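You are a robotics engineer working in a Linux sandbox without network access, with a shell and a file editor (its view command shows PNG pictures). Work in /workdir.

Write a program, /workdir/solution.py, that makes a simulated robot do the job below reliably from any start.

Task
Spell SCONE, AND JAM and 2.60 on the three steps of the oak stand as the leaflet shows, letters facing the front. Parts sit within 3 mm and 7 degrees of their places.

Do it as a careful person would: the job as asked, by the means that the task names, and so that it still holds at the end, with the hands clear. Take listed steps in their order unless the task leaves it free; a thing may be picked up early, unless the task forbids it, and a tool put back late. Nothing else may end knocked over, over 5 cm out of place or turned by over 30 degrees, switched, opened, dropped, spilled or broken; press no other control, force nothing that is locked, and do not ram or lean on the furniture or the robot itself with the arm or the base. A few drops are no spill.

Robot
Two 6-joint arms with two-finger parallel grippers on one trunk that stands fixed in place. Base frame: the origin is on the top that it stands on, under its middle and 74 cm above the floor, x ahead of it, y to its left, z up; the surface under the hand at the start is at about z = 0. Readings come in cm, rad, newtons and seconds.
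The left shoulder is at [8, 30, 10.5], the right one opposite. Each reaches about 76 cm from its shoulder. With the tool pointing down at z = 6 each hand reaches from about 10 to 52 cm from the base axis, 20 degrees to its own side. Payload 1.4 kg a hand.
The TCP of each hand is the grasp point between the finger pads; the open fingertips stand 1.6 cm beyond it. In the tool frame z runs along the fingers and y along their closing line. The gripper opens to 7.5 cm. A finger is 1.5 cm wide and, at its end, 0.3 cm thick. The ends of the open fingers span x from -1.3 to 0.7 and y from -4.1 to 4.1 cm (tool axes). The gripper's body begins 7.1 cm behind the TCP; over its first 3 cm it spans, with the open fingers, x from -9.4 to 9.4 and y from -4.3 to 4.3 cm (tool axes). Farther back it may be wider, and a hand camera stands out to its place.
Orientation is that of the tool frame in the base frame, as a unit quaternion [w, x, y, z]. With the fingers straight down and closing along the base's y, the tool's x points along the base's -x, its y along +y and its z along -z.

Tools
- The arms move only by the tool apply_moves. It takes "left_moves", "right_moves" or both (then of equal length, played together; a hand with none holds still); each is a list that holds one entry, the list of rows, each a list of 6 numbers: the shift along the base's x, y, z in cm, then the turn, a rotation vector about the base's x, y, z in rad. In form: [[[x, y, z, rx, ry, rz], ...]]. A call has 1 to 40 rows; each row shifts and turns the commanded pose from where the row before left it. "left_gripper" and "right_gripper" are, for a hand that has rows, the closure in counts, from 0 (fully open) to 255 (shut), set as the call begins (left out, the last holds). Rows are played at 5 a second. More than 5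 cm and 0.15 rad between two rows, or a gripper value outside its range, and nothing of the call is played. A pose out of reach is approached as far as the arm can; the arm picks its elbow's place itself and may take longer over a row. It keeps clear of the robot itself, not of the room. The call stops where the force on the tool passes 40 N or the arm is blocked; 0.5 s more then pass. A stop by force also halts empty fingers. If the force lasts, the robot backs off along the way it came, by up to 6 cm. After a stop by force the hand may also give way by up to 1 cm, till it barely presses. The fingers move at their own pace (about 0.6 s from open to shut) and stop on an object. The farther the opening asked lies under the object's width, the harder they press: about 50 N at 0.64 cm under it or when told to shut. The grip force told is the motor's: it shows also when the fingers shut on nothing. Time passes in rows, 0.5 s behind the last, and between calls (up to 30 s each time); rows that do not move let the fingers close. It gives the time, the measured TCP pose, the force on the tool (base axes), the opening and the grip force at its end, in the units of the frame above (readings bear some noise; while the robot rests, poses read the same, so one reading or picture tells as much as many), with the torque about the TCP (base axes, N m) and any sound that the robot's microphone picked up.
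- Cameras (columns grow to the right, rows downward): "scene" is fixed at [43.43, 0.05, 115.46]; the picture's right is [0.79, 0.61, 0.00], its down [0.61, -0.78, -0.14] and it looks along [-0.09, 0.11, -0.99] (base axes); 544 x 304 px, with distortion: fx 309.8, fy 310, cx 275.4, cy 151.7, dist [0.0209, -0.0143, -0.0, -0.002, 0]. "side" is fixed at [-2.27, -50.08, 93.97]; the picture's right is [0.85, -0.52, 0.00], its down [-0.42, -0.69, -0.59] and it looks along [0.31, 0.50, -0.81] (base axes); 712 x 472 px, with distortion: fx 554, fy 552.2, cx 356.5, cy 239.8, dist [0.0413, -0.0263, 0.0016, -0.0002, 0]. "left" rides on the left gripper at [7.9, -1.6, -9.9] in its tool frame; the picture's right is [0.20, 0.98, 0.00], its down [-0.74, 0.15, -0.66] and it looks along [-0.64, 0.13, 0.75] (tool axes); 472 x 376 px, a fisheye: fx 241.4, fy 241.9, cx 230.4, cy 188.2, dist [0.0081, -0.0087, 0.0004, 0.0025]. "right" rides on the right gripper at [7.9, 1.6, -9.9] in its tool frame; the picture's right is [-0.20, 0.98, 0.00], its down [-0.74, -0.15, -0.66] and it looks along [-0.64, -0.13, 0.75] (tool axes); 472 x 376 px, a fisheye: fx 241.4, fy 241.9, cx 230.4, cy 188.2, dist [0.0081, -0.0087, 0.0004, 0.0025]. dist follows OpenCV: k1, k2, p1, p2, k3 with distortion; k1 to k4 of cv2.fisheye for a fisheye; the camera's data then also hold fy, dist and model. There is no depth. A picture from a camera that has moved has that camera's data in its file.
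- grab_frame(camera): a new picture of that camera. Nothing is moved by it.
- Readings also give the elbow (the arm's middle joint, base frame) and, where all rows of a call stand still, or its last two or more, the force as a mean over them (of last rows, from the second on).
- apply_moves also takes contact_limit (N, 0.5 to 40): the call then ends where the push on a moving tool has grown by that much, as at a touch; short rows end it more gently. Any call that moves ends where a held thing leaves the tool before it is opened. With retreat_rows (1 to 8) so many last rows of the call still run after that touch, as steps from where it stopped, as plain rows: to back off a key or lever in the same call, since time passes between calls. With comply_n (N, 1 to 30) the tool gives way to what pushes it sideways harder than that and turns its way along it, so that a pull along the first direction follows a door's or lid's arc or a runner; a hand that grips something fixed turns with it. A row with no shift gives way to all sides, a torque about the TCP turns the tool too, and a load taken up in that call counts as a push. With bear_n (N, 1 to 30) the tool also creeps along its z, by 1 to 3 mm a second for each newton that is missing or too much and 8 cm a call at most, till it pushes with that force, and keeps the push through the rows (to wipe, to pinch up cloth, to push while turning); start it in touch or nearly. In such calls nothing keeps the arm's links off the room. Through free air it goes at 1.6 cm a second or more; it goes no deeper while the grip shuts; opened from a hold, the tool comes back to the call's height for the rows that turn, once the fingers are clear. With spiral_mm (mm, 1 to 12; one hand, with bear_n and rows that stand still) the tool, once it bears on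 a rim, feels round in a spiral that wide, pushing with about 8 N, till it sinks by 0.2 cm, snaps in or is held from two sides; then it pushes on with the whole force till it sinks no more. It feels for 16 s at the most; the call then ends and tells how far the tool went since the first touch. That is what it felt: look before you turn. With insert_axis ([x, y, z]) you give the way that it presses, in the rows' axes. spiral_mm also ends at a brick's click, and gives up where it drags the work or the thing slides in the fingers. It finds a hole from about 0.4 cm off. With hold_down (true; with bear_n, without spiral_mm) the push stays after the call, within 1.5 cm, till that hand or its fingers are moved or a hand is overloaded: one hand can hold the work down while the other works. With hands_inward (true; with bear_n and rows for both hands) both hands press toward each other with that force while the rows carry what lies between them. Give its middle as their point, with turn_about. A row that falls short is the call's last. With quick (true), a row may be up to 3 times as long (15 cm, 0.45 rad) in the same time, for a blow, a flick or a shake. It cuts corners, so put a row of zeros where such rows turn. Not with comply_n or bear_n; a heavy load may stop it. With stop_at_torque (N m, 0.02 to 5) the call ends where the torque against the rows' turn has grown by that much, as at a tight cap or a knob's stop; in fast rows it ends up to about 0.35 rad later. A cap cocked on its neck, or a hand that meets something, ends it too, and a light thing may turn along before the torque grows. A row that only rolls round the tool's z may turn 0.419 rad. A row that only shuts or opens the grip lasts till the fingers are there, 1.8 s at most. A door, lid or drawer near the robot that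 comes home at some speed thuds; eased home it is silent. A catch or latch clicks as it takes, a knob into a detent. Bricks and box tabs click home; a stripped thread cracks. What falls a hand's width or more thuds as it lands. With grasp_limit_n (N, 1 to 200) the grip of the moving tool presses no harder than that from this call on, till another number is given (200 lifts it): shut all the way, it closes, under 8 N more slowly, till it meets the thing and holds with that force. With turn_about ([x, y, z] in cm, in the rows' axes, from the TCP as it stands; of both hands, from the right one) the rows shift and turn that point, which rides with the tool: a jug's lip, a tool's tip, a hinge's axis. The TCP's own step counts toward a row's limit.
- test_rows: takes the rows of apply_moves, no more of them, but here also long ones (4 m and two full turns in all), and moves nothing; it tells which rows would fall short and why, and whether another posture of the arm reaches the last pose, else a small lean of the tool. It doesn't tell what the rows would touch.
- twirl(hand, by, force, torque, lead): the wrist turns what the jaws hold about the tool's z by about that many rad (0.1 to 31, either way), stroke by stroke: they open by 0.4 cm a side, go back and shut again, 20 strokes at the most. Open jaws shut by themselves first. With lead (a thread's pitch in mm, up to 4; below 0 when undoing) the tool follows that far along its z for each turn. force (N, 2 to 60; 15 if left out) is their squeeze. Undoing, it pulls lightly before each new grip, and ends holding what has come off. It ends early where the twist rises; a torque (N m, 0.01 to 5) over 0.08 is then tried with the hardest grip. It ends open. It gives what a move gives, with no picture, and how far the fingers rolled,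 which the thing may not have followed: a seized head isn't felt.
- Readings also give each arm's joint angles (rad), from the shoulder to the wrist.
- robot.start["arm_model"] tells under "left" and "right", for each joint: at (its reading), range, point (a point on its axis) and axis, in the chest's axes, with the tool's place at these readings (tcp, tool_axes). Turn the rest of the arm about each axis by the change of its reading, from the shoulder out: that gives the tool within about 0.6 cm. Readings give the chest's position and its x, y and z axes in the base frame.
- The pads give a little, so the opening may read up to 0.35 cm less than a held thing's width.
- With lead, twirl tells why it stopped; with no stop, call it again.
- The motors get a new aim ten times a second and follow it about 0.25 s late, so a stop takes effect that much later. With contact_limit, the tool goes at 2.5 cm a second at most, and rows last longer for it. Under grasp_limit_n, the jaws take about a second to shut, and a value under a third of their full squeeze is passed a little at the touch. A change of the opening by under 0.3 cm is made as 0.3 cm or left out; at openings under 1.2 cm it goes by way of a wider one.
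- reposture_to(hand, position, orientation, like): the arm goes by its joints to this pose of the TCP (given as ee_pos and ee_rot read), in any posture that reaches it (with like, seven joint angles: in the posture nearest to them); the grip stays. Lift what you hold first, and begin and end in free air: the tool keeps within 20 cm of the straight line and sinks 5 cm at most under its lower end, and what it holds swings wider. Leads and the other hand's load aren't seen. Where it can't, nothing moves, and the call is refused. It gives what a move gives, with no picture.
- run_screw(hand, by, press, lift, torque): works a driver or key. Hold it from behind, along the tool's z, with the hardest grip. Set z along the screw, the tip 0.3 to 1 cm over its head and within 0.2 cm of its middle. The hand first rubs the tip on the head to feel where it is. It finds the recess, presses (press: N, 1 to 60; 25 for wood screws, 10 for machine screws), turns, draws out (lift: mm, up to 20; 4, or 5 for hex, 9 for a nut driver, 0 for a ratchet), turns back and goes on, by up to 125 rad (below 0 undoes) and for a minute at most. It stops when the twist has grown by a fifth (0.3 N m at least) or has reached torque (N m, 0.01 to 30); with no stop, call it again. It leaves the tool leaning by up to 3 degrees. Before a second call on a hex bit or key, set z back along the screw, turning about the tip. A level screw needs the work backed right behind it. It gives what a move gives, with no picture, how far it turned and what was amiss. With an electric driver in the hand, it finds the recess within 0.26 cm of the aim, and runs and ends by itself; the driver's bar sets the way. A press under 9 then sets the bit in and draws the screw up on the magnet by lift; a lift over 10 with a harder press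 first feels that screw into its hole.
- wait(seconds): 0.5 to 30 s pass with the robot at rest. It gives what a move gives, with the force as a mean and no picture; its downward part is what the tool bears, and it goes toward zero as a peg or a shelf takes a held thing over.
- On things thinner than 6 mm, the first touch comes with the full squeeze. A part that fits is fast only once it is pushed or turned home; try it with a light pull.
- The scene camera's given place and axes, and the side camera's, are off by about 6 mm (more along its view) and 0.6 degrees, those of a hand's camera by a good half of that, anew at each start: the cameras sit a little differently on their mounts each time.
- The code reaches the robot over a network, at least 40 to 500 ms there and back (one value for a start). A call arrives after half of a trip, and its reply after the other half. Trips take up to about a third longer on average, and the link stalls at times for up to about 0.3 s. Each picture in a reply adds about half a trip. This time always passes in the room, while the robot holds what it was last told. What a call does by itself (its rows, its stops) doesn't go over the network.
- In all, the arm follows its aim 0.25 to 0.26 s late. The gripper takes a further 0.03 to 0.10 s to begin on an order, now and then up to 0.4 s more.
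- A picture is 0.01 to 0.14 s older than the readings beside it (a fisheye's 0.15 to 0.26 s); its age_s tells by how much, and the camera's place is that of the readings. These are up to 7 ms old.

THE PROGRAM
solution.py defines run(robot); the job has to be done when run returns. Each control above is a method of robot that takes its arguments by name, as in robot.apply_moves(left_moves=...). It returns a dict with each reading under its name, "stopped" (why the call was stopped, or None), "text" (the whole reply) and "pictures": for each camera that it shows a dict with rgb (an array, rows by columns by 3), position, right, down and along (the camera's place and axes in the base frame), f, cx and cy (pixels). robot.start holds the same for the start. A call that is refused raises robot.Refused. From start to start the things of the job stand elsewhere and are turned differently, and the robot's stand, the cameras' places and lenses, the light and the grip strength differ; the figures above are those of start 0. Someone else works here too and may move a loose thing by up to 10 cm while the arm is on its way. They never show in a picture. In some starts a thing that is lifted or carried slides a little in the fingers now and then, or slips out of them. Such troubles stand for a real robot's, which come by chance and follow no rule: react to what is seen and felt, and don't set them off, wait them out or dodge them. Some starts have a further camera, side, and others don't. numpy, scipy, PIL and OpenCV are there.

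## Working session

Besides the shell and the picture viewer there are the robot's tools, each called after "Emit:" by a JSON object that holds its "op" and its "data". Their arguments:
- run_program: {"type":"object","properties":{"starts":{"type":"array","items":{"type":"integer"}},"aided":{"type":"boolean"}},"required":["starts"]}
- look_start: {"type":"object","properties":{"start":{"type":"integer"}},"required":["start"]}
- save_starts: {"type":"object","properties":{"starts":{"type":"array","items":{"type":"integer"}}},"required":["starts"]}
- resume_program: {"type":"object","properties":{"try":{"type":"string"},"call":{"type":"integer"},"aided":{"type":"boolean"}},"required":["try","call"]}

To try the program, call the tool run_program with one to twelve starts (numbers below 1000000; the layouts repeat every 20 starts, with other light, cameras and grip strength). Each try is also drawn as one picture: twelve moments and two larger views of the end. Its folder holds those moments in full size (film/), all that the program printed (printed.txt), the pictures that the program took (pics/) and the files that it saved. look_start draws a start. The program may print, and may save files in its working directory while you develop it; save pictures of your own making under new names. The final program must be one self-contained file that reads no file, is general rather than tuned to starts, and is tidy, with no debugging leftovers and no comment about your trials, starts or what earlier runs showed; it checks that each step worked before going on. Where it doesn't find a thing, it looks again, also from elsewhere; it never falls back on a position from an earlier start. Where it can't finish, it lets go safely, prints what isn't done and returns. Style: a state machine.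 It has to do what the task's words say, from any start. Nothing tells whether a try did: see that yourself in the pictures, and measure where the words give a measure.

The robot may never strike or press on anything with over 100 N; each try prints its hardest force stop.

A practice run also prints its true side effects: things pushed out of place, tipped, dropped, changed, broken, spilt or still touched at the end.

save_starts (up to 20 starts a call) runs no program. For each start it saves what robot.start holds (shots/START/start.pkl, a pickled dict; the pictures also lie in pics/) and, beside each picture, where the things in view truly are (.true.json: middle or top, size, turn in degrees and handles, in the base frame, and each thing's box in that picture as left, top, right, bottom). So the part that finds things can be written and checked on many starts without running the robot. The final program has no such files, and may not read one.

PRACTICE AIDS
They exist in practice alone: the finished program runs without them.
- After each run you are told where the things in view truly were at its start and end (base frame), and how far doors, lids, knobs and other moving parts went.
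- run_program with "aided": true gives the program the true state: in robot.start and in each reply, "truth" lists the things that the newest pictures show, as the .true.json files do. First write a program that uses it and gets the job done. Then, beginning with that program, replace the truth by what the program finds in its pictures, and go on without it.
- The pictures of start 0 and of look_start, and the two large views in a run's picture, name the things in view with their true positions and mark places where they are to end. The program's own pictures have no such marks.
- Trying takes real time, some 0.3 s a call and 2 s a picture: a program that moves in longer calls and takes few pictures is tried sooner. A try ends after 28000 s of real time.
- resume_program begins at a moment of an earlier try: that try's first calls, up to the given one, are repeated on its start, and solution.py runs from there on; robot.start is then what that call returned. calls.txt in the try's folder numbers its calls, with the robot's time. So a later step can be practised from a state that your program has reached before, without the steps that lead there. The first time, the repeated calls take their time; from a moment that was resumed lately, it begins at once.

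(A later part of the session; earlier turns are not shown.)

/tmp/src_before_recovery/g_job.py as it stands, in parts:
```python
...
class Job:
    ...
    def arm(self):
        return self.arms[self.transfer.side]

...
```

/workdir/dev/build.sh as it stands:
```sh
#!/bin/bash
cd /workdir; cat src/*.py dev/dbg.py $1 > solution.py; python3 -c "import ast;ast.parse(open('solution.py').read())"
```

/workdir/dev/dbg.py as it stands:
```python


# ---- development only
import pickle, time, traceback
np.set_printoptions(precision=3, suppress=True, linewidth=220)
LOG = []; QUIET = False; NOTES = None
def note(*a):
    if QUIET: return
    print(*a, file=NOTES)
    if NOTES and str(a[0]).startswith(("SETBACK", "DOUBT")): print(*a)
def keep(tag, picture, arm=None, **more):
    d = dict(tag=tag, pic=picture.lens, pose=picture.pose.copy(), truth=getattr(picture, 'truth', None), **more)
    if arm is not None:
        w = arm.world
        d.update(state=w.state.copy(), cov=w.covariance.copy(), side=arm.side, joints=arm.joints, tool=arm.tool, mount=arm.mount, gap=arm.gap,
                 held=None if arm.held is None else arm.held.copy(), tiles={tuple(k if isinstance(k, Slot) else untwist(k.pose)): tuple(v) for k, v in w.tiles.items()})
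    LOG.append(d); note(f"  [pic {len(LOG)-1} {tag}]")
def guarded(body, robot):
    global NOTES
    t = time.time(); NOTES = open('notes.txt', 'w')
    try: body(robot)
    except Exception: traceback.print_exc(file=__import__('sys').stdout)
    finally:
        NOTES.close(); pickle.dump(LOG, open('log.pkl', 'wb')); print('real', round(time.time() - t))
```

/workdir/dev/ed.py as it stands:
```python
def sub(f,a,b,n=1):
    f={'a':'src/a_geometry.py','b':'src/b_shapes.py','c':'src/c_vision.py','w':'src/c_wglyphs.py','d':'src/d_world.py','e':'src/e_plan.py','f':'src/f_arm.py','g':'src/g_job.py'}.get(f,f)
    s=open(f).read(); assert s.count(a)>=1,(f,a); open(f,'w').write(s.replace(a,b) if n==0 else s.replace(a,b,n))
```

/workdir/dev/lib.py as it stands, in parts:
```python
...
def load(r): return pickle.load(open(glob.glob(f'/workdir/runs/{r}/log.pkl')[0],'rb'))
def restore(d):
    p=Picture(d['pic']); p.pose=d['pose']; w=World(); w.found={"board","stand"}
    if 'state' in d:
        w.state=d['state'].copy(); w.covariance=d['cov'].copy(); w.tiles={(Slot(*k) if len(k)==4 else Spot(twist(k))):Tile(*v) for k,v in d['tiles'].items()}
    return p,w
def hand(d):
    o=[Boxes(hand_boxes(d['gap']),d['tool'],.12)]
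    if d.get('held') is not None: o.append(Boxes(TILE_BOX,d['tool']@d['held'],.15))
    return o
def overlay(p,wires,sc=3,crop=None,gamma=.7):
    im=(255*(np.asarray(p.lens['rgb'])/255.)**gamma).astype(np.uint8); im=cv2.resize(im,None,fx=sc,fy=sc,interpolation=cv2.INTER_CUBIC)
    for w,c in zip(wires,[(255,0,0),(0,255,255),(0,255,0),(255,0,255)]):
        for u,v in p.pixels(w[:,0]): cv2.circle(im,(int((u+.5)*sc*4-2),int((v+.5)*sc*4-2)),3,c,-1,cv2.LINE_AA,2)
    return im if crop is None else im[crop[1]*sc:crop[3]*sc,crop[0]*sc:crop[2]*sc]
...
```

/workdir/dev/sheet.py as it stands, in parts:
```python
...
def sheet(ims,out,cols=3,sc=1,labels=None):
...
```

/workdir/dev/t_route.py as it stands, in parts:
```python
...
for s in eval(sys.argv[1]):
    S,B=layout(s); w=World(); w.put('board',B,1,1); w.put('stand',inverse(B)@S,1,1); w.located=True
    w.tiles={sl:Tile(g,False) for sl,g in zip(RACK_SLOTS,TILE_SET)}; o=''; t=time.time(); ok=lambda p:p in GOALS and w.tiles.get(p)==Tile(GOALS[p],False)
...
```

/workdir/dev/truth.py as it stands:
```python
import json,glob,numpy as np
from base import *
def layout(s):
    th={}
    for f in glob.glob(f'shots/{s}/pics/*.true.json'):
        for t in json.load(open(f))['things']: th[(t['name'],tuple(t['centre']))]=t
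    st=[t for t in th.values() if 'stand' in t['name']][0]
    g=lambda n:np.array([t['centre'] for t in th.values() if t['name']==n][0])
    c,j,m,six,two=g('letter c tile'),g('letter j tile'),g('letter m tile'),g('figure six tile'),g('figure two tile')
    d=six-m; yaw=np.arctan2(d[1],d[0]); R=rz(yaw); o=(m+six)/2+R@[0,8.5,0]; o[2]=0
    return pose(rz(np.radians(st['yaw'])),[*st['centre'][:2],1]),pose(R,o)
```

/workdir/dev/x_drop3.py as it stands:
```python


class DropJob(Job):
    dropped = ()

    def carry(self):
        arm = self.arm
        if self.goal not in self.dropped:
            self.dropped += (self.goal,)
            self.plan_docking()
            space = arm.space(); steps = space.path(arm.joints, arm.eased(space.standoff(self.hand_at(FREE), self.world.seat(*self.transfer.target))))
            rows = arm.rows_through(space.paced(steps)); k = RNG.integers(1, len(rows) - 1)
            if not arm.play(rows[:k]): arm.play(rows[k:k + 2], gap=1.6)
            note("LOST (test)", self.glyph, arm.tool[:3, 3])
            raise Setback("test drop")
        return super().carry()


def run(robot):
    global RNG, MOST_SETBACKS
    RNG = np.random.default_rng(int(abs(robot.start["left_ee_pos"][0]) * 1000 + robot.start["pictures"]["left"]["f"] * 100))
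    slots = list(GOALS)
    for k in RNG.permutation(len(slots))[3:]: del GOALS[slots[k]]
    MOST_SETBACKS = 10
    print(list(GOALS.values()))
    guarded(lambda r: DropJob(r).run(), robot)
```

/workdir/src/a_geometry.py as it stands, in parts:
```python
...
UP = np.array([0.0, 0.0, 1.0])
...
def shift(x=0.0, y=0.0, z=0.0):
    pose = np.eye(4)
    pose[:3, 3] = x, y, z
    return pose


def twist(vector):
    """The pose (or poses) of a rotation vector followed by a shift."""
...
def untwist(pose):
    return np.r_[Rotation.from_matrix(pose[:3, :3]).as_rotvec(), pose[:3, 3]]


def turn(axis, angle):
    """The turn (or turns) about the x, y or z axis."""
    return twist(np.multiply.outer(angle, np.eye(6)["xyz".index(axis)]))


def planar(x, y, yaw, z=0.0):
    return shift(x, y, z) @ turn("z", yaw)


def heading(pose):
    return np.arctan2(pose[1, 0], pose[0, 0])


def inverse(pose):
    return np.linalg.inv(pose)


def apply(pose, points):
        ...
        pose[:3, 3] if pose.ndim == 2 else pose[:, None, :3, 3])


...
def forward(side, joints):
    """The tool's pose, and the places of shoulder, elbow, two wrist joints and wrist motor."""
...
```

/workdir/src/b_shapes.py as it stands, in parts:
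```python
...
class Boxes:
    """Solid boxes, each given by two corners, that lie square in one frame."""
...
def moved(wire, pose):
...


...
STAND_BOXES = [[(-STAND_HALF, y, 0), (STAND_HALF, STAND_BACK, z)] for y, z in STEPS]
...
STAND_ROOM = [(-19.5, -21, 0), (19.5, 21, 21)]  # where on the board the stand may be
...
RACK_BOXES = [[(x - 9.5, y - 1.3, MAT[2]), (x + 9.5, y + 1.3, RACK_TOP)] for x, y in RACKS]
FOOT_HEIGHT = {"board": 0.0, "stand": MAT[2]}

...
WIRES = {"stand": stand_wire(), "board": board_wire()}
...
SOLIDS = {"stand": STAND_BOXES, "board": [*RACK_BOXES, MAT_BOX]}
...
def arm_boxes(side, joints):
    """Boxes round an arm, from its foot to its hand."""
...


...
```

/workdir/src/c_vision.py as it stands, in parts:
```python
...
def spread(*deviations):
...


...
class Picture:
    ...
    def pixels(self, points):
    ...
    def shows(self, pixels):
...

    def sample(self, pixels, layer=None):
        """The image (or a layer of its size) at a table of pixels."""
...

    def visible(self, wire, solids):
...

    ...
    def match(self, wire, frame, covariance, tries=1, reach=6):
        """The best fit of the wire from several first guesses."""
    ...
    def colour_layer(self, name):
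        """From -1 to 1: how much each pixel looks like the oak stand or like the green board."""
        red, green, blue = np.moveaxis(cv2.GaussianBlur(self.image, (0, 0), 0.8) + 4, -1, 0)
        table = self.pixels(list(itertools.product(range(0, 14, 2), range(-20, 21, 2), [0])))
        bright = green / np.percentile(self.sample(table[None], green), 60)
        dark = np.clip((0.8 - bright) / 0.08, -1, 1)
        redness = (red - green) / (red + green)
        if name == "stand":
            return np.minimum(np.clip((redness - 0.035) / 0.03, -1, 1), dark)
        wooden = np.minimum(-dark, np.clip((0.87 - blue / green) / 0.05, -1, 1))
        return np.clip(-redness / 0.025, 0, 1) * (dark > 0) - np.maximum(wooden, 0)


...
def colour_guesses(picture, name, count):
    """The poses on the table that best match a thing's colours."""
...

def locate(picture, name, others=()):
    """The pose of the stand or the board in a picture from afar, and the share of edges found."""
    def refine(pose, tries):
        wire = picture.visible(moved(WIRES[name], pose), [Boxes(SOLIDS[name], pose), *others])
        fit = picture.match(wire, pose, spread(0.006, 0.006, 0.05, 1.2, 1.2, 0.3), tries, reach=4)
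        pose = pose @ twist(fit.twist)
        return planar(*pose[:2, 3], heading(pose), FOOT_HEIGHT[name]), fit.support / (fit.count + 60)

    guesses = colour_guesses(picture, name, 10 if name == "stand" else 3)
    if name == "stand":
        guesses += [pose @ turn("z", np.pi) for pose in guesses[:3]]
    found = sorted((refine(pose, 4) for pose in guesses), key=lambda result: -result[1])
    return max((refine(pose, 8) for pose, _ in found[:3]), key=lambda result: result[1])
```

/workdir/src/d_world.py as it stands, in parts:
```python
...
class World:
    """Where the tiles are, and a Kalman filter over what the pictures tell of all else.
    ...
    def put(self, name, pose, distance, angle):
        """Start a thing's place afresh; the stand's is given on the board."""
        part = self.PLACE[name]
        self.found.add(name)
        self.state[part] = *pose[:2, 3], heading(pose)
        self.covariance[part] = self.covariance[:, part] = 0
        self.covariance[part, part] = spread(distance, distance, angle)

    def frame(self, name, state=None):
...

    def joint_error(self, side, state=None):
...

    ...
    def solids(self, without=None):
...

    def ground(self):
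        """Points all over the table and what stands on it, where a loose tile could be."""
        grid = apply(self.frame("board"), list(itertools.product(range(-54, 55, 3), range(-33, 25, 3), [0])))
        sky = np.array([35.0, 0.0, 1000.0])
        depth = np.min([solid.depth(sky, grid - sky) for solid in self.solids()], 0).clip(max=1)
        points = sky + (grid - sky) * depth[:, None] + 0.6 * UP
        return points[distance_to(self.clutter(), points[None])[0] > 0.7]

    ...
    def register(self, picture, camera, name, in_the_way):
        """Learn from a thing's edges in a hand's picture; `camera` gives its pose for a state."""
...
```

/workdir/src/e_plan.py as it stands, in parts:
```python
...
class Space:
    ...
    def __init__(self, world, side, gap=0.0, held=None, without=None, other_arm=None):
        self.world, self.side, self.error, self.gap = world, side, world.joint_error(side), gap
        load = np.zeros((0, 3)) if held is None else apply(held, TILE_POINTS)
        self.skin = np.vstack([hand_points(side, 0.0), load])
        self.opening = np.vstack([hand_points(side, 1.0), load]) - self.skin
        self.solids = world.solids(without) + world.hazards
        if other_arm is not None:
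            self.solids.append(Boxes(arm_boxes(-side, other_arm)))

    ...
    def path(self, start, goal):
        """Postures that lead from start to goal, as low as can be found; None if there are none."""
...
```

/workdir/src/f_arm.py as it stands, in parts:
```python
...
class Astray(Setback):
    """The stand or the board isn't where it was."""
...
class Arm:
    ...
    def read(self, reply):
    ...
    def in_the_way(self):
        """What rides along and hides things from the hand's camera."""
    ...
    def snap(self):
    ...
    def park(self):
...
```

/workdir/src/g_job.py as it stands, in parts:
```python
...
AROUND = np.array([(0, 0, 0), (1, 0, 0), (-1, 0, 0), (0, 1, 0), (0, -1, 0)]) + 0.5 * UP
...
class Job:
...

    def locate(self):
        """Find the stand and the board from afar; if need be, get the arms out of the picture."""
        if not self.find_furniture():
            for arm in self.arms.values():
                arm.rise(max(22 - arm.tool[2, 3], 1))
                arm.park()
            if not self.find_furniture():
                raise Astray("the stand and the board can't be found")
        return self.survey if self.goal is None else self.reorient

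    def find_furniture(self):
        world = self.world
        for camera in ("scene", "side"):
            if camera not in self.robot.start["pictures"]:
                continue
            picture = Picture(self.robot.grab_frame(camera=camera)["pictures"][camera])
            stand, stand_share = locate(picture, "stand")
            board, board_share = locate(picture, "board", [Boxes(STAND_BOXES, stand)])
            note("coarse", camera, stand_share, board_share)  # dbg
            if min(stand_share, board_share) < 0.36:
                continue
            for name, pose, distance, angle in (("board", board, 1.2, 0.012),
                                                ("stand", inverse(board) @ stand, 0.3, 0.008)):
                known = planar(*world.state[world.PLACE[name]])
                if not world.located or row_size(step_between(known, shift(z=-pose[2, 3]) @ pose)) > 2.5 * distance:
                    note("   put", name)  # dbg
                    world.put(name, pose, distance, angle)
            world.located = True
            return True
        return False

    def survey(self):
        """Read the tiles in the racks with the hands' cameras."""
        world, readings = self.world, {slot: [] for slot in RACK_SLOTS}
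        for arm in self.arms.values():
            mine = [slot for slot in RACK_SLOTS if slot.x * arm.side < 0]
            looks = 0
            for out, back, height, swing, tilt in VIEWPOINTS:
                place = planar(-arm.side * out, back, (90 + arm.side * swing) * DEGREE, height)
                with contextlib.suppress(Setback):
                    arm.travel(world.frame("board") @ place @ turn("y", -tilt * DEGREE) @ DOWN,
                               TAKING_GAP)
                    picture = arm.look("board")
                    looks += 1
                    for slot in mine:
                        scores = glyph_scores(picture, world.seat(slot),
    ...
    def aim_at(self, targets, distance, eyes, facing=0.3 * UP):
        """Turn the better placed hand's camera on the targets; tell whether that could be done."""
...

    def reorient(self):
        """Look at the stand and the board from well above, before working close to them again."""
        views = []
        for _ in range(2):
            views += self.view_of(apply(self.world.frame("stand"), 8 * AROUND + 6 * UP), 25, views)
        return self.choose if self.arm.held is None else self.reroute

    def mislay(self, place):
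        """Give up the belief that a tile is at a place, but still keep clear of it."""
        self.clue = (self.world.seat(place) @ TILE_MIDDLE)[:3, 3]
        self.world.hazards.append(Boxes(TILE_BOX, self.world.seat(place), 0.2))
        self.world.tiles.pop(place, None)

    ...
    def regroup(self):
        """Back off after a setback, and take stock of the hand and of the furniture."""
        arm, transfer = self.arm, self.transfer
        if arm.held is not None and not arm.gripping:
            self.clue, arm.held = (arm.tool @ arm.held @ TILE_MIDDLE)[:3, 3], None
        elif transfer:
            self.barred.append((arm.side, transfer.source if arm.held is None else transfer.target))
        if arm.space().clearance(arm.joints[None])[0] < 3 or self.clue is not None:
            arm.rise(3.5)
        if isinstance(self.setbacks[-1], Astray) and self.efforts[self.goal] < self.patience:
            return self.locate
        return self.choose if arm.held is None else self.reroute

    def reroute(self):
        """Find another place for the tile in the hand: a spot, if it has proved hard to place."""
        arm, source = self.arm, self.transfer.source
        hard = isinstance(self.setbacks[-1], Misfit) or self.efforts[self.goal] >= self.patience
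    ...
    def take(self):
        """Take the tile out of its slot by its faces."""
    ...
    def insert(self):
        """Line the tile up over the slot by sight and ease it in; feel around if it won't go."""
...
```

View /workdir/v/a.png

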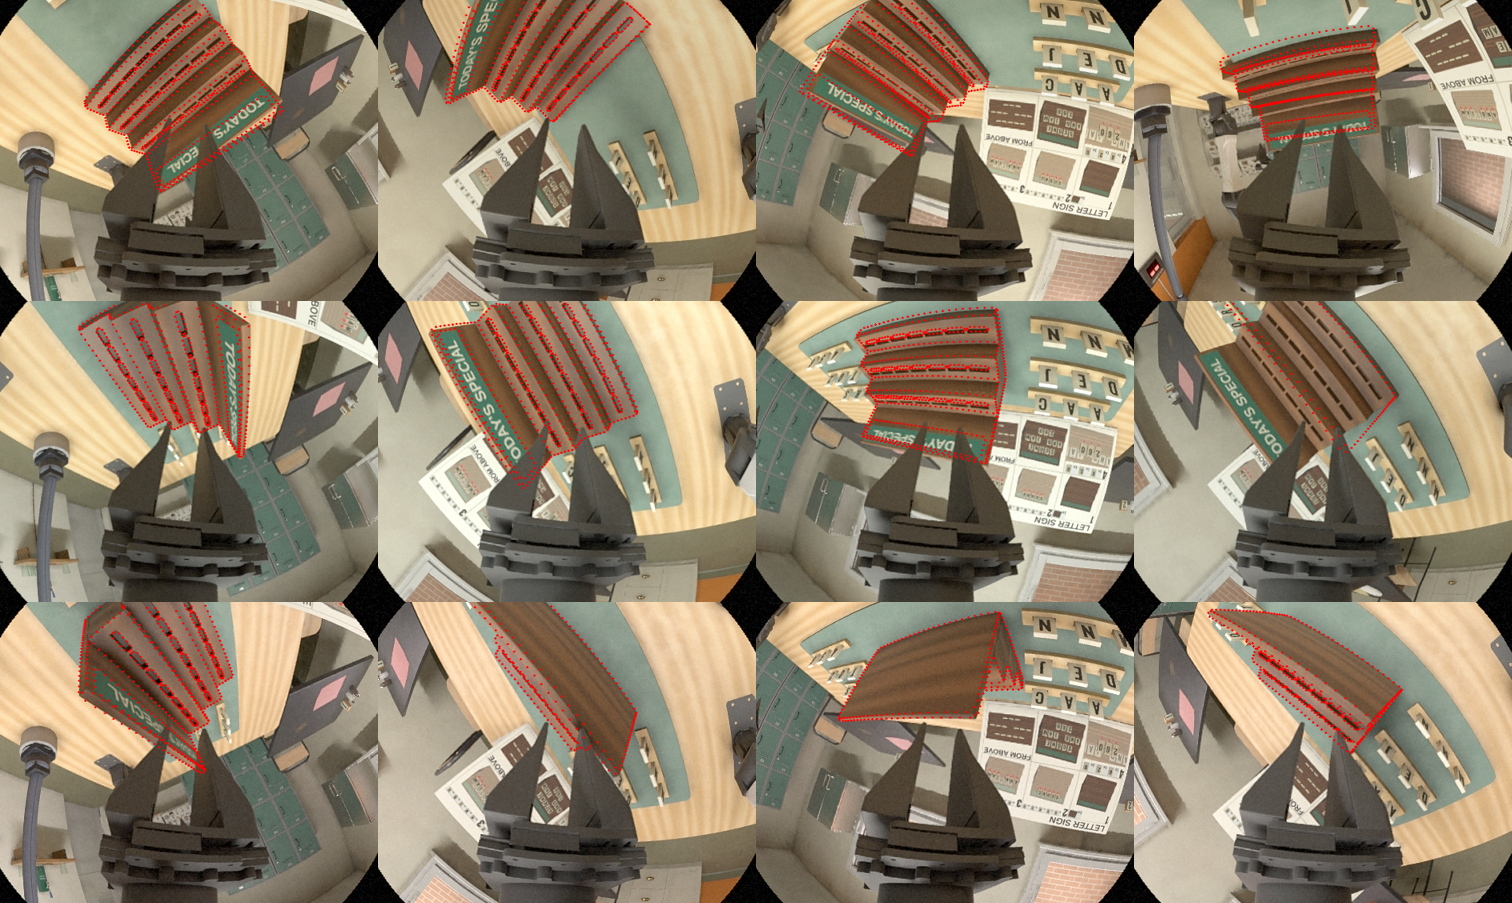

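```bash
cd /workdir; export OMP_NUM_THREADS=1 OPENBLAS_NUM_THREADS=1; cat > /tmp/e4.py <<'EOF'
import sys,re; sys.path.insert(0,'dev')
from ed import sub
C='src/c_vision.py'
s=open(C).read(); i=s.index('def locate(')
s=s[:i]+'''def locate(picture, name, in_the_way):
    """The pose of the stand or the board, wherever it is, and the share of its edges found."""
    tilt, reach = (0.025, 9) if picture.fisheye else (0.006, 4)
    doubt = spread(tilt, tilt, 0.05, 1.2, 1.2, 50 * tilt)

    def refine(poses, tries):
        found = []
        for pose in poses:
            wire = picture.visible(moved(WIRES[name], pose), [Boxes(SOLIDS[name], pose), *in_the_way])
            fit = picture.match(wire, pose, doubt, tries, reach)
            pose = pose @ twist(fit.twist)
            found.append((planar(*pose[:2, 3], heading(pose), FOOT_HEIGHT[name]),
                          fit.support / (fit.count + 60)))
        return sorted(found, key=lambda result: -result[1])

    guesses = colour_guesses(picture, name, 10 if name == "stand" else 4)
    guesses += [pose @ turn("z", np.pi) for pose in guesses[:3] if name == "stand"]
    best = refine([pose for pose, _ in refine(guesses, 4)[:3]], 8)[0]
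    rivals = refine([best[0] @ shift(*sign * way) for way in REPEATS[name] for sign in (-1, 1)], 4)
    return max(best, *refine([best[0], rivals[0][0]], 4), key=lambda result: result[1])
'''
open(C,'w').write(s)
sub('b','FOOT_HEIGHT = {','# The shifts by which a thing looks much the same.\nREPEATS = {"board": np.diag([6.2, 8.5]), "stand": np.diag([3.8, 5.2])}\nFOOT_HEIGHT = {')
sub('c','''        table = self.pixels(list(itertools.product(range(0, 14, 2), range(-20, 21, 2), [0])))
        bright = green / np.percentile(self.sample(table[None], green), 60)
''','''        table = self.pixels(list(itertools.product(range(0, 70, 3), range(-54, 55, 3), [0])))
        bright = green / np.percentile(self.sample(table[None], green)[0, self.shows(table)], 80)
''')
EOF
python3 /tmp/e4.py; cat > dev/t_over.py <<'EOF'
import sys; sys.path.insert(0,'dev')
from lib import *
from truth import layout
import lib; lib.QUIET=True
ims=[]
for s in eval(sys.argv[1]):
    S,B=layout(s%20); rel=inverse(B)@S
    for k,d in enumerate(load(f'019_start{s}')):
        p,w=restore(d); w.found={'board'}; t=time.time()
        cam=lambda st: forward(d['side'],d['joints']+w.joint_error(d['side'],st))[0]@d['mount']
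        P,ssh=locate(p,'stand',hand(d)); e=untwist(inverse(S)@P)
        b0,bsh=locate(p,'board',hand(d)+[Boxes(STAND_BOXES,P)]); eb=untwist(inverse(B)@b0)
        w.put('stand',inverse(w.frame('board'))@P,3,.06); r1=w.register(p,cam,'stand',hand(d)); d['tool']=p.pose@inverse(d['mount'])
        r2=w.register(p,cam,'board',hand(d)); er=untwist(inverse(rel)@inverse(w.frame('board'))@w.frame('stand'))
        print(s,k,f'stand {np.hypot(*e[3:5]):.1f} {np.degrees(e[2]):.1f} {ssh:.2f} | board {np.hypot(*eb[3:5]):.1f} {np.degrees(eb[2]):.1f} {bsh:.2f} | reg {r1:.2f} {r2:.2f} rel {np.hypot(*er[3:5]):.1f} {np.degrees(er[2]):.1f} {time.time()-t:.0f}s',flush=True)
        ims.append(overlay(p,[p.visible(moved(WIRES['stand'],P),[Boxes(STAND_BOXES,P)])],1))
sheet(ims,sys.argv[2],4,.8)
EOF
(python3 dev/t_over.py "[107,64,68]" v/a.png > /tmp/r0.txt 2>&1 & python3 dev/t_over.py "[66,63,60]" v/b.png > /tmp/r1.txt 2>&1; wait); cat /tmp/r0.txt /tmp/r1.txt
```

```text
107 0 stand 1.8 -0.8 0.84 | board 36.4 23.4 0.26 | reg 0.92 0.00 rel 1.0 -1.7 4s
107 1 stand 2.0 -0.8 0.82 | board 2.2 -1.3 0.58 | reg 0.90 0.66 rel 0.1 0.2 4s
107 2 stand 1.8 -0.9 0.82 | board 35.2 30.5 0.10 | reg 0.90 0.75 rel 0.1 0.3 4s
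107 3 stand 1.3 0.9 0.59 | board 35.8 -12.1 0.30 | reg 0.64 0.62 rel 0.1 0.3 4s
64 0 stand 1.3 0.5 0.71 | board 1.2 0.5 0.55 | reg 0.78 0.63 rel 0.1 -0.3 4s
64 1 stand 1.4 0.7 0.82 | board 1.4 1.0 0.58 | reg 0.89 0.70 rel 0.1 -0.4 4s
64 2 stand 1.3 0.8 0.84 | board 1.2 1.2 0.64 | reg 0.91 0.65 rel 0.2 -0.4 4s
64 3 stand 1.2 0.6 0.83 | board 1.2 1.1 0.64 | reg 0.91 0.62 rel 0.2 0.1 4s
68 0 stand 0.9 -1.7 0.73 | board 0.8 -2.0 0.54 | reg 0.80 0.72 rel 0.1 0.2 4s
68 1 stand 1.0 -2.0 0.58 | board 1.2 -2.3 0.58 | reg 0.73 0.62 rel 0.1 0.3 4s
68 2 stand 0.7 -1.5 0.59 | board 0.7 -1.8 0.70 | reg 0.73 0.74 rel 0.1 0.4 4s
68 3 stand 0.8 -1.5 0.65 | board 0.7 -1.7 0.66 | reg 0.73 0.67 rel 0.1 0.2 5s
66 0 stand 2.8 2.0 0.54 | board 2.6 2.0 0.42 | reg 0.65 0.64 rel 0.1 -0.2 4s
66 1 stand 2.8 2.1 0.78 | board 2.8 2.2 0.56 | reg 0.85 0.67 rel 0.0 -0.2 5s
66 2 stand 2.6 1.7 0.73 | board 6.7 2.3 0.32 | reg 0.80 0.47 rel 0.4 0.4 5s
66 3 stand 2.2 2.0 0.72 | board 2.0 2.3 0.67 | reg 0.78 0.50 rel 0.5 0.6 5s
63 0 stand 1.0 1.2 0.50 | board 0.9 1.0 0.66 | reg 0.71 0.73 rel 0.1 0.2 3s
63 1 stand 1.1 1.0 0.66 | board 0.9 1.0 0.70 | reg 0.72 0.70 rel 0.1 0.1 4s
63 2 stand 0.9 1.3 0.66 | board 0.9 1.2 0.59 | reg 0.72 0.74 rel 0.1 0.1 4s
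63 3 stand 19.2 -38.4 0.17 | board 6.4 38.2 0.24 | reg 0.34 0.10 rel 19.4 -38.4 4s
60 0 stand 1.1 -0.5 0.82 | board 31.4 22.5 0.21 | reg 0.90 0.00 rel 0.3 -0.6 4s
60 1 stand 1.6 -0.7 0.81 | board 1.3 -0.7 0.50 | reg 0.89 0.62 rel 0.1 0.1 4s
60 2 stand 1.5 -0.1 0.81 | board 32.2 15.3 0.31 | reg 0.88 0.56 rel 0.1 0.3 4s
60 3 stand 1.0 -1.2 0.59 | board 8.4 -5.5 0.22 | reg 0.64 0.34 rel 1.2 -1.5 4s
```

```bash
cd /workdir; export OMP_NUM_THREADS=1 OPENBLAS_NUM_THREADS=1; cat > /tmp/e5.py <<'EOF'
import sys,re; sys.path.insert(0,'dev')
from ed import sub
G='src/g_job.py'
s=open(G).read(); i=s.index('    def locate(self)'); j=s.index('    def survey')
s=s[:i]+'''    def locate(self):
        """Find the board and the stand from afar, and then with a hand's camera from well above."""
        world, eyes, board_seen = self.world, [], False
        for _ in range(6):
            board_seen = board_seen or self.look_from_afar()
            if not self.aim_at(apply(world.frame("board"), 12 * AROUND), 33, eyes, 0.6 * UP):
                continue
            picture = self.arm.snap()
            keep("over", picture, self.arm)  # dbg
            eyes.append(picture.eye)
            board, stand = find_furniture(picture, self.arm.in_the_way())
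            if board is not None and not board_seen:
                world.put("board", board, 3.0, 0.05)
            if stand is not None:
                world.put("stand", stand, 3.0, 0.06)
                if self.arm.register(picture, "stand") and self.arm.register(picture, "board"):
                    return self.survey if self.goal is None else self.resume()
        raise Astray("the stand and the board can't be found")

    def look_from_afar(self):
        """Tell whether a fixed camera shows the board; follow the stand if it has been moved."""
        arms = [Boxes(arm_boxes(arm.side, arm.joints)) for arm in self.arms.values()]
        for camera in filter(self.robot.start["pictures"].get, ("scene", "side")):
            picture = Picture(self.robot.grab_frame(camera=camera)["pictures"][camera])
            board, stand = find_furniture(picture, arms)
            if board is not None:
                self.world.put("board", board, 1.2, 0.012)
                if stand is not None and "stand" in self.world.found:
                    self.world.put("stand", stand, 1.5, 0.03)
                return True
        return False

'''+s[j:]
i=s.index('    def reorient'); j=s.index('    def mislay')
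s=s[:i]+s[j:]
open(G,'w').write(s)
sub('g','''            looks = 0
''','''            self.arm, looks = arm, 0
            arm.other.park()
''')
sub('g','''                    break
            arm.park()
''','''                    break
''')
sub('g','''            return self.locate
        return self.choose if arm.held is None else self.reroute
''','''            return self.locate
        return self.resume()

    def resume(self):
        return self.choose if self.arm.held is None else self.reroute
''')
C='src/c_vision.py'
open(C,'a').write('''

def find_furniture(picture, in_the_way):
    """The poses of the board and the stand in a picture; None for one that isn't made out."""
    stand, stand_share = locate(picture, "stand", in_the_way)
    board, board_share = locate(picture, "board", [Boxes(STAND_BOXES, stand), *in_the_way])
    note("coarse", stand_share, board_share)  # dbg
    return board if board_share > 0.4 else None, stand if stand_share > 0.48 else None
''')
sub('d','''        """Start a thing's place afresh; the stand's is given on the board."""
        part = self.PLACE[name]
''','''        """Start a thing's place afresh, with so much doubt."""
        part = self.PLACE[name]
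        pose = pose if name == "board" else inverse(self.frame("board")) @ pose
''')
sub('d','''    def ground(self):''','''    def obstacles(self, without):
        """What the arms keep clear of: the known things, and the room that unknown ones may take."""
        unknown = [] if "stand" in self.found else [Boxes(STAND_ROOM, self.frame("board"))]
        return self.solids(without) + self.hazards + unknown

    def ground(self):''')
sub('e','self.solids = world.solids(without) + world.hazards','self.solids = world.obstacles(without)')
sub('dev/t_route.py',"w.put('stand',inverse(B)@S,1,1); w.located=True","w.put('stand',S,1,1)")
EOF
python3 /tmp/e5.py; cat > dev/t_coarse.py <<'EOF'
import sys; sys.path.insert(0,'dev')
from lib import *
from truth import layout
import lib; lib.QUIET=True
for s in eval(sys.argv[1]):
    st=pickle.load(open(f'shots/{s}/start.pkl','rb')); S,B=layout(s%20); o=f'{s:2d}'
    arms=[Boxes(arm_boxes(a.side,a.joints)) for a in (Arm(type('R',(),{'start':st}),World(),n) for n in ('left','right'))]
    for cam in sys.argv[2].split(','):
        pic=Picture(st['pictures'][cam]); oth=arms
        for name,T in (('stand',S),('board',B)):
            P,sh=locate(pic,name,oth); e=untwist(inverse(T)@P); oth=arms+[Boxes(STAND_BOXES,P)]
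            print(s,cam,name,round(np.hypot(e[3],e[4]),1),round(np.degrees(e[2]),1),round(sh,2),flush=True)
EOF
(python3 dev/t_coarse.py "[107]+list(range(0,79,2))" scene,side > /tmp/r0.txt 2>&1 & python3 dev/t_coarse.py "range(1,79,2)" scene,side > /tmp/r1.txt 2>&1; wait); cat > /tmp/sum.py <<'EOF'
import numpy as np
L=[l.split() for f in (0,1) for l in open(f'/tmp/r{f}.txt')]
for cam in ('scene','side'):
  for name,th in (('board',.4),('stand',.48)):
    A=np.array([[float(x) for x in (l[0],*l[3:])] for l in L if l[1:3]==[cam,name]]); good=(A[:,1]<3.3)&(abs(A[:,2])<4)
    print(cam,name,len(A),'right&accepted',(good&(A[:,3]>th)).sum(),'right but low',A[good&(A[:,3]<=th)][:,[0,3]].tolist(),'wrong accepted',A[~good&(A[:,3]>th)].tolist(),'wrong max share',A[~good,3].max(initial=0),'n wrong',(~good).sum())
EOF
python3 /tmp/sum.py
```

```text
scene board 80 right&accepted 80 right but low [] wrong accepted [] wrong max share 0.0 n wrong 0
scene stand 80 right&accepted 79 right but low [] wrong accepted [[32.0, 7.8, 0.9, 0.5]] wrong max share 0.5 n wrong 1
side board 80 right&accepted 78 right but low [[63.0, 0.37]] wrong accepted [] wrong max share 0.39 n wrong 1
side stand 80 right&accepted 38 right but low [[74.0, 0.41], [21.0, 0.39]] wrong accepted [[40.0, 4.1, -0.3, 0.57], [15.0, 3.8, 0.3, 0.55], [19.0, 4.3, -0.4, 0.54], [35.0, 8.1, -0.1, 0.62]] wrong max share 0.62 n wrong 40
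```

```bash
cd /workdir; dev/build.sh dev/x_drop3.py; python3 dev/undef.py solution.py; cat dev/a_gather.py; cat dev/split.py
```

```text
undefined set()
unused ['truth']
attrs? {'information', '_replace'}
import sys,re; sys.path.insert(0,'dev')
from lib import *
from truth import layout
r=sys.argv[1]; S,B=layout(int(r.split('start')[1])%20)
lines=open(f'runs/{r}/notes.txt').read().split('\n')
for k,l in enumerate(lines):
    if l=='STATE gather':
        head=next(x for x in lines[k::-1] if x.startswith('====='))
        e=next(j for j in range(k+1,len(lines)) if lines[j].startswith('STATE')); seg=lines[k:e]
        pics=[int(re.search(r'pic (\d+)',x)[1]) for x in seg if '[pic' in x]
        out=[x for x in seg if x.startswith('setback')]
        if not pics: print(k,head[6:45],out); continue
        d=one(r,pics[0]); p,w=restore(d)
        spots=[s for s in w.tiles if isinstance(s,Spot)]
        s=min(spots,key=lambda s:np.linalg.norm((w.seat(s)@TILE_MIDDLE)[:2,3]-d['tool'][:2,3])); m=s.pose@TILE_MIDDLE
        T=[t for i in range(max(pics[0]-6,0),pics[0]+1) for t in one(r,i)['truth'] if 'tile' in t['name']][::-1]
        t=min(T,key=lambda t:np.linalg.norm(apply(inverse(B),t['centre'])-m[:3,3])); c=apply(inverse(B),t['centre'])
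        gaps=[re.search(r'gap=(\S+)',x)[1] for x in seg if 'gripper\': 255' in x]
        tl=[x.split()[1:4] for x in seg if x.startswith('   tile')]
        print(pics[0],head[6:45].replace('cost ','').replace('width ','w').replace('side ','s').split('(')[0],m[:3,3].round(1),m[2,:3].round(1),'|',t['name'][7:10],(c-m[:3,3]).round(1),t['tilt'],'|',gaps,' '.join(tl[0]) if tl else '',out[0][9:30] if out else 'OK')
import pickle,sys,os
for r in sys.argv[1:]:
    L=pickle.load(open(f'runs/{r}/log.pkl','rb')); os.makedirs(f'runs/{r}/log',exist_ok=True)
    for i,d in enumerate(L): pickle.dump(d,open(f'runs/{r}/log/{i}.pkl','wb'))
    print(r,len(L), L[5]['truth'] is not None); del L; os.remove(f'runs/{r}/log.pkl')
```

Emit:
{"op": "run_program", "data": {"starts": [107,64,32,69], "aided": true}}

```text
start 107: the program ran to its end; ended at 724 s after 270 calls; force stops 0; side effects: none; picture: runs/020_start107/film.png
truly, at the start (base frame, cm): oak letter stand middle [34.9, -2.8, 10.8], turned -164.0 degrees; letter a tile middle [45.0, 35.2, 3.8], turned -90.0 degrees; letter a tile middle [45.0, 29.0, 3.8], turned -90.0 degrees; letter c tile middle [45.0, 22.8, 3.8], turned -90.0 degrees; letter d tile middle [36.5, 35.2, 3.8], turned -90.0 degrees; letter e tile middle [36.5, 29.0, 3.8], turned -90.0 degrees; letter j tile middle [36.5, 22.8, 3.8], turned -90.0 degrees; letter m tile middle [28.0, 35.2, 3.8], turned -90.0 degrees; letter n tile middle [28.0, 29.0, 3.8], turned -90.0 degrees; letter n tile middle [28.0, 22.8, 3.8], turned -90.0 degrees; letter o tile middle [45.0, -22.8, 3.8], turned -90.0 degrees; letter s tile middle [45.0, -35.2, 3.8], turned -90.0 degrees; figure nought tile middle [36.5, -29.0, 3.8], turned -90.0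 degrees; figure two tile middle [36.5, -35.2, 3.8], turned -90.0 degrees; figure six tile middle [28.0, -35.2, 3.8], turned -90.0 degrees; letter r tile middle [45.0, -29.0, 3.8], turned -90.0 degrees
truly, at the end (base frame, cm): oak letter stand middle [34.9, -2.8, 10.8], turned -164.0 degrees; letter a tile middle [45.8, 0.9, 8.8], turned -164.0 degrees; letter a tile middle [45.0, 29.0, 3.8], turned -90.0 degrees; letter c tile middle [39.9, -6.2, 12.6], turned -164.0 degrees; letter d tile middle [38.4, -1.2, 8.8], turned -164.0 degrees; letter e tile middle [36.2, 29.0, 3.8], turned -90.0 degrees; letter j tile middle [36.5, 22.8, 3.8], turned -90.0 degrees; letter m tile middle [28.0, 35.2, 3.8], turned -90.0 degrees; letter n tile middle [28.0, 29.0, 3.8], turned -90.0 degrees; letter n tile middle [28.0, 22.8, 3.8], turned -90.0 degrees; letter o tile middle [45.0, -22.8, 3.8], turned -90.0 degrees; letter s tile middle [45.0, -35.2, 3.8], turned -90.0 degrees; figure nought tile middle [36.5, -29.0, 3.8], turned -90.0 degrees; figure two tile middle [36.5, -35.2, 3.8], turned -90.0 degrees; figure six tile middle [28.0, -35.2, 3.8], turned -90.0 degrees; figure five tile middle [28.0, -29.0, 3.8], turned -90.0 degrees
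['C', 'A', 'D']
Setback in carry: test drop
Setback in carry: test drop
Setback in carry: test drop
real 1115

start 64: the program ran to its end; ended at 931 s after 409 calls; force stops 0; side effects: none; picture: runs/020_start64/film.png
truly, at the start (base frame, cm): oak letter stand middle [33.2, 4.9, 10.8], turned -91.0 degrees; letter a tile middle [45.0, 39.8, 3.8], turned -91.0 degrees; letter a tile middle [44.9, 33.6, 3.8], turned -91.0 degrees; letter c tile middle [44.7, 27.4, 3.8], turned -91.0 degrees; letter d tile middle [36.5, 40.0, 3.8], turned -91.0 degrees; letter e tile middle [36.4, 33.8, 3.8], turned -91.0 degrees; letter j tile middle [36.2, 27.6, 3.8], turned -91.0 degrees; letter m tile middle [28.0, 40.2, 3.8], turned -91.0 degrees; letter n tile middle [27.9, 34.0, 3.8], turned -91.0 degrees; letter n tile middle [27.7, 27.8, 3.8], turned -91.0 degrees; letter o tile middle [43.6, -18.2, 3.8], turned -91.0 degrees; letter s tile middle [43.3, -30.6, 3.8], turned -91.0 degrees; figure nought tile middle [34.9, -24.2, 3.8], turned -91.0 degrees; figure two tile middle [34.8, -30.4, 3.8], turned -91.0 degrees; figure six tile middle [26.3, -30.2, 3.8], turned -91.0 degrees; letter r tile middle [43.4, -24.4, 3.8], turned -91.0 degrees
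truly, at the end (base frame, cm): oak letter stand middle [33.2, 4.8, 10.8], turned -91.0 degrees; letter a tile middle [45.0, 39.8, 3.8], turned -91.0 degrees; letter a tile middle [44.9, 33.6, 3.8], turned -91.0 degrees; letter c tile middle [44.7, 27.4, 3.8], turned -91.0 degrees; letter d tile middle [32.8, 8.7, 8.8], turned -91.0 degrees; letter e tile middle [37.7, -2.9, 12.6], turned -91.0 degrees; letter j tile middle [36.2, 27.6, 3.8], turned -91.0 degrees; letter m tile middle [28.0, 40.2, 3.8], turned -91.0 degrees; letter n tile middle [33.0, 16.2, 8.8], turned -91.0 degrees; letter n tile middle [37.8, 0.9, 12.6], turned -91.0 degrees; letter o tile middle [43.6, -18.2, 3.8], turned -91.0 degrees; letter s tile middle [43.3, -30.6, 3.8], turned -91.0 degrees; figure nought tile middle [34.9, -24.2, 3.8], turned -91.0 degrees; figure two tile middle [34.8, -30.4, 3.8], turned -91.0 degrees; figure six tile middle [26.3, -30.2, 3.8], turned -91.0 degrees; figure five tile middle [26.5, -24.0, 3.8], turned -91.0 degrees
['N', 'E', 'D']
Setback in carry: test drop
Setback in carry: test drop
Setback in set_down: the tile isn't where it was
Setback in carry: test drop
Setback in insert: the tile won't go into its slot
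Setback in gather: the tile isn't where it was
Setback in search: a tile D can't be found
real 1448

start 32: the program ran to its end; ended at 514 s after 208 calls; force stops 0; side effects: none; picture: runs/020_start32/film.png
truly, at the start (base frame, cm): oak letter stand middle [32.9, 1.4, 10.8], turned -81.0 degrees; letter a tile middle [45.0, 36.0, 3.8], turned -90.0 degrees; letter a tile middle [45.0, 29.8, 3.8], turned -90.0 degrees; letter c tile middle [45.0, 23.6, 3.8], turned -90.0 degrees; letter d tile middle [36.5, 36.0, 3.8], turned -90.0 degrees; letter e tile middle [36.5, 29.8, 3.8], turned -90.0 degrees; letter j tile middle [36.5, 23.6, 3.8], turned -90.0 degrees; letter m tile middle [28.0, 36.0, 3.8], turned -90.0 degrees; letter n tile middle [28.0, 29.8, 3.8], turned -90.0 degrees; letter n tile middle [28.0, 23.6, 3.8], turned -90.0 degrees; letter o tile middle [45.0, -22.0, 3.8], turned -90.0 degrees; letter s tile middle [44.9, -34.4, 3.8], turned -90.0 degrees; figure nought tile middle [36.5, -28.2, 3.8], turned -90.0 degrees; figure two tile middle [36.4, -34.4, 3.8], turned -90.0 degrees; figure six tile middle [27.9, -34.4, 3.8], turned -90.0 degrees; letter r tile middle [45.0, -28.2, 3.8], turned -90.0 degrees
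truly, at the end (base frame, cm): oak letter stand middle [32.9, 1.4, 10.8], turned -81.0 degrees; letter a tile middle [30.5, 12.5, 8.8], turned -80.0 degrees; letter a tile middle [45.0, 29.8, 3.8], turned -90.0 degrees; letter c tile middle [45.0, 23.6, 3.8], turned -90.0 degrees; letter d tile middle [36.5, 36.0, 3.8], turned -90.0 degrees; letter e tile middle [36.5, 29.8, 3.8], turned -90.0 degrees; letter j tile middle [30.1, 21.3, 3.1], turned -101.0 degrees; letter m tile middle [28.0, 36.0, 3.8], turned -90.0 degrees; letter n tile middle [28.0, 29.8, 3.8], turned -90.0 degrees; letter n tile middle [27.7, 23.6, 3.8], turned -90.0 degrees; letter o tile middle [37.5, 2.2, 12.6], turned -81.0 degrees; letter s tile middle [44.9, -34.4, 3.8], turned -90.0 degrees; figure nought tile middle [36.5, -28.2, 3.8], turned -90.0 degrees; figure two tile middle [36.4, -34.4, 3.8], turned -90.0 degrees; figure six tile middle [27.9, -34.4, 3.8], turned -90.0 degrees; figure five tile middle [28.0, -28.2, 3.8], turned -90.0 degrees
['O', 'A', 'J']
Setback in carry: test drop
DOUBT
Setback in carry: test drop
DOUBT
Setback in carry: test drop
Setback in choose: no hand can get at the tile J
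Setback in choose: no hand can get at the tile J
Setback in choose: no hand can get at the tile J
Not done: the J of the middle step isn't in its place.
real 831

start 69: the program ran to its end; ended at 427 s after 182 calls; force stops 0; side effects: none; picture: runs/020_start69/film.png
truly, at the start (base frame, cm): oak letter stand middle [29.0, 10.0, 10.8], turned -90.0 degrees; letter a tile middle [40.0, 45.2, 3.8], turned -90.0 degrees; letter a tile middle [40.0, 39.0, 3.8], turned -90.0 degrees; letter c tile middle [40.0, 32.8, 3.8], turned -90.0 degrees; letter d tile middle [31.5, 45.2, 3.8], turned -90.0 degrees; letter e tile middle [31.5, 39.0, 3.8], turned -90.0 degrees; letter j tile middle [31.5, 32.8, 3.8], turned -90.0 degrees; letter m tile middle [23.0, 45.2, 3.8], turned -90.0 degrees; letter n tile middle [23.0, 39.0, 3.8], turned -90.0 degrees; letter n tile middle [23.0, 32.8, 3.8], turned -90.0 degrees; letter o tile middle [40.0, -12.8, 3.8], turned -90.0 degrees; letter s tile middle [40.0, -25.2, 3.8], turned -90.0 degrees; figure nought tile middle [31.5, -19.0, 3.8], turned -90.0 degrees; figure two tile middle [31.5, -25.2, 3.8], turned -90.0 degrees; figure six tile middle [23.0, -25.2, 3.8], turned -90.0 degrees; letter r tile middle [40.0, -19.0, 3.8], turned -90.0 degrees
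truly, at the end (base frame, cm): oak letter stand middle [29.0, 10.0, 10.8], turned -90.0 degrees; letter a tile middle [40.0, 45.2, 3.8], turned -90.0 degrees; letter a tile middle [40.0, 39.0, 3.8], turned -90.0 degrees; letter c tile middle [40.0, 32.8, 3.8], turned -90.0 degrees; letter d tile middle [31.5, 45.2, 3.8], turned -90.0 degrees; letter e tile middle [31.5, 39.0, 3.8], turned -90.0 degrees; letter j tile middle [31.5, 32.8, 3.8], turned -90.0 degrees; letter m tile middle [23.0, 45.2, 3.8], turned -90.0 degrees; letter n tile middle [23.0, 39.0, 3.8], turned -90.0 degrees; letter n tile middle [28.5, 17.6, 8.8], turned -90.0 degrees; letter o tile middle [40.0, -12.8, 3.8], turned -90.0 degrees; letter s tile middle [40.0, -25.2, 3.8], turned -90.0 degrees; figure nought tile middle [23.3, 6.2, 5.0], turned -90.0 degrees; figure two tile middle [31.5, -25.2, 3.8], turned -90.0 degrees; figure six tile middle [23.3, 10.0, 5.0], turned -90.0 degrees; figure five tile middle [23.0, -19.0, 3.8], turned -90.0 degrees
['N', '6', '0']
Setback in carry: test drop
Setback in carry: test drop
Setback in carry: the hand was stopped: stopped in row 12 (left hand): the held thing left the tool; the commanded pose is now the measured one
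Setback in carry: test drop
real 696
```

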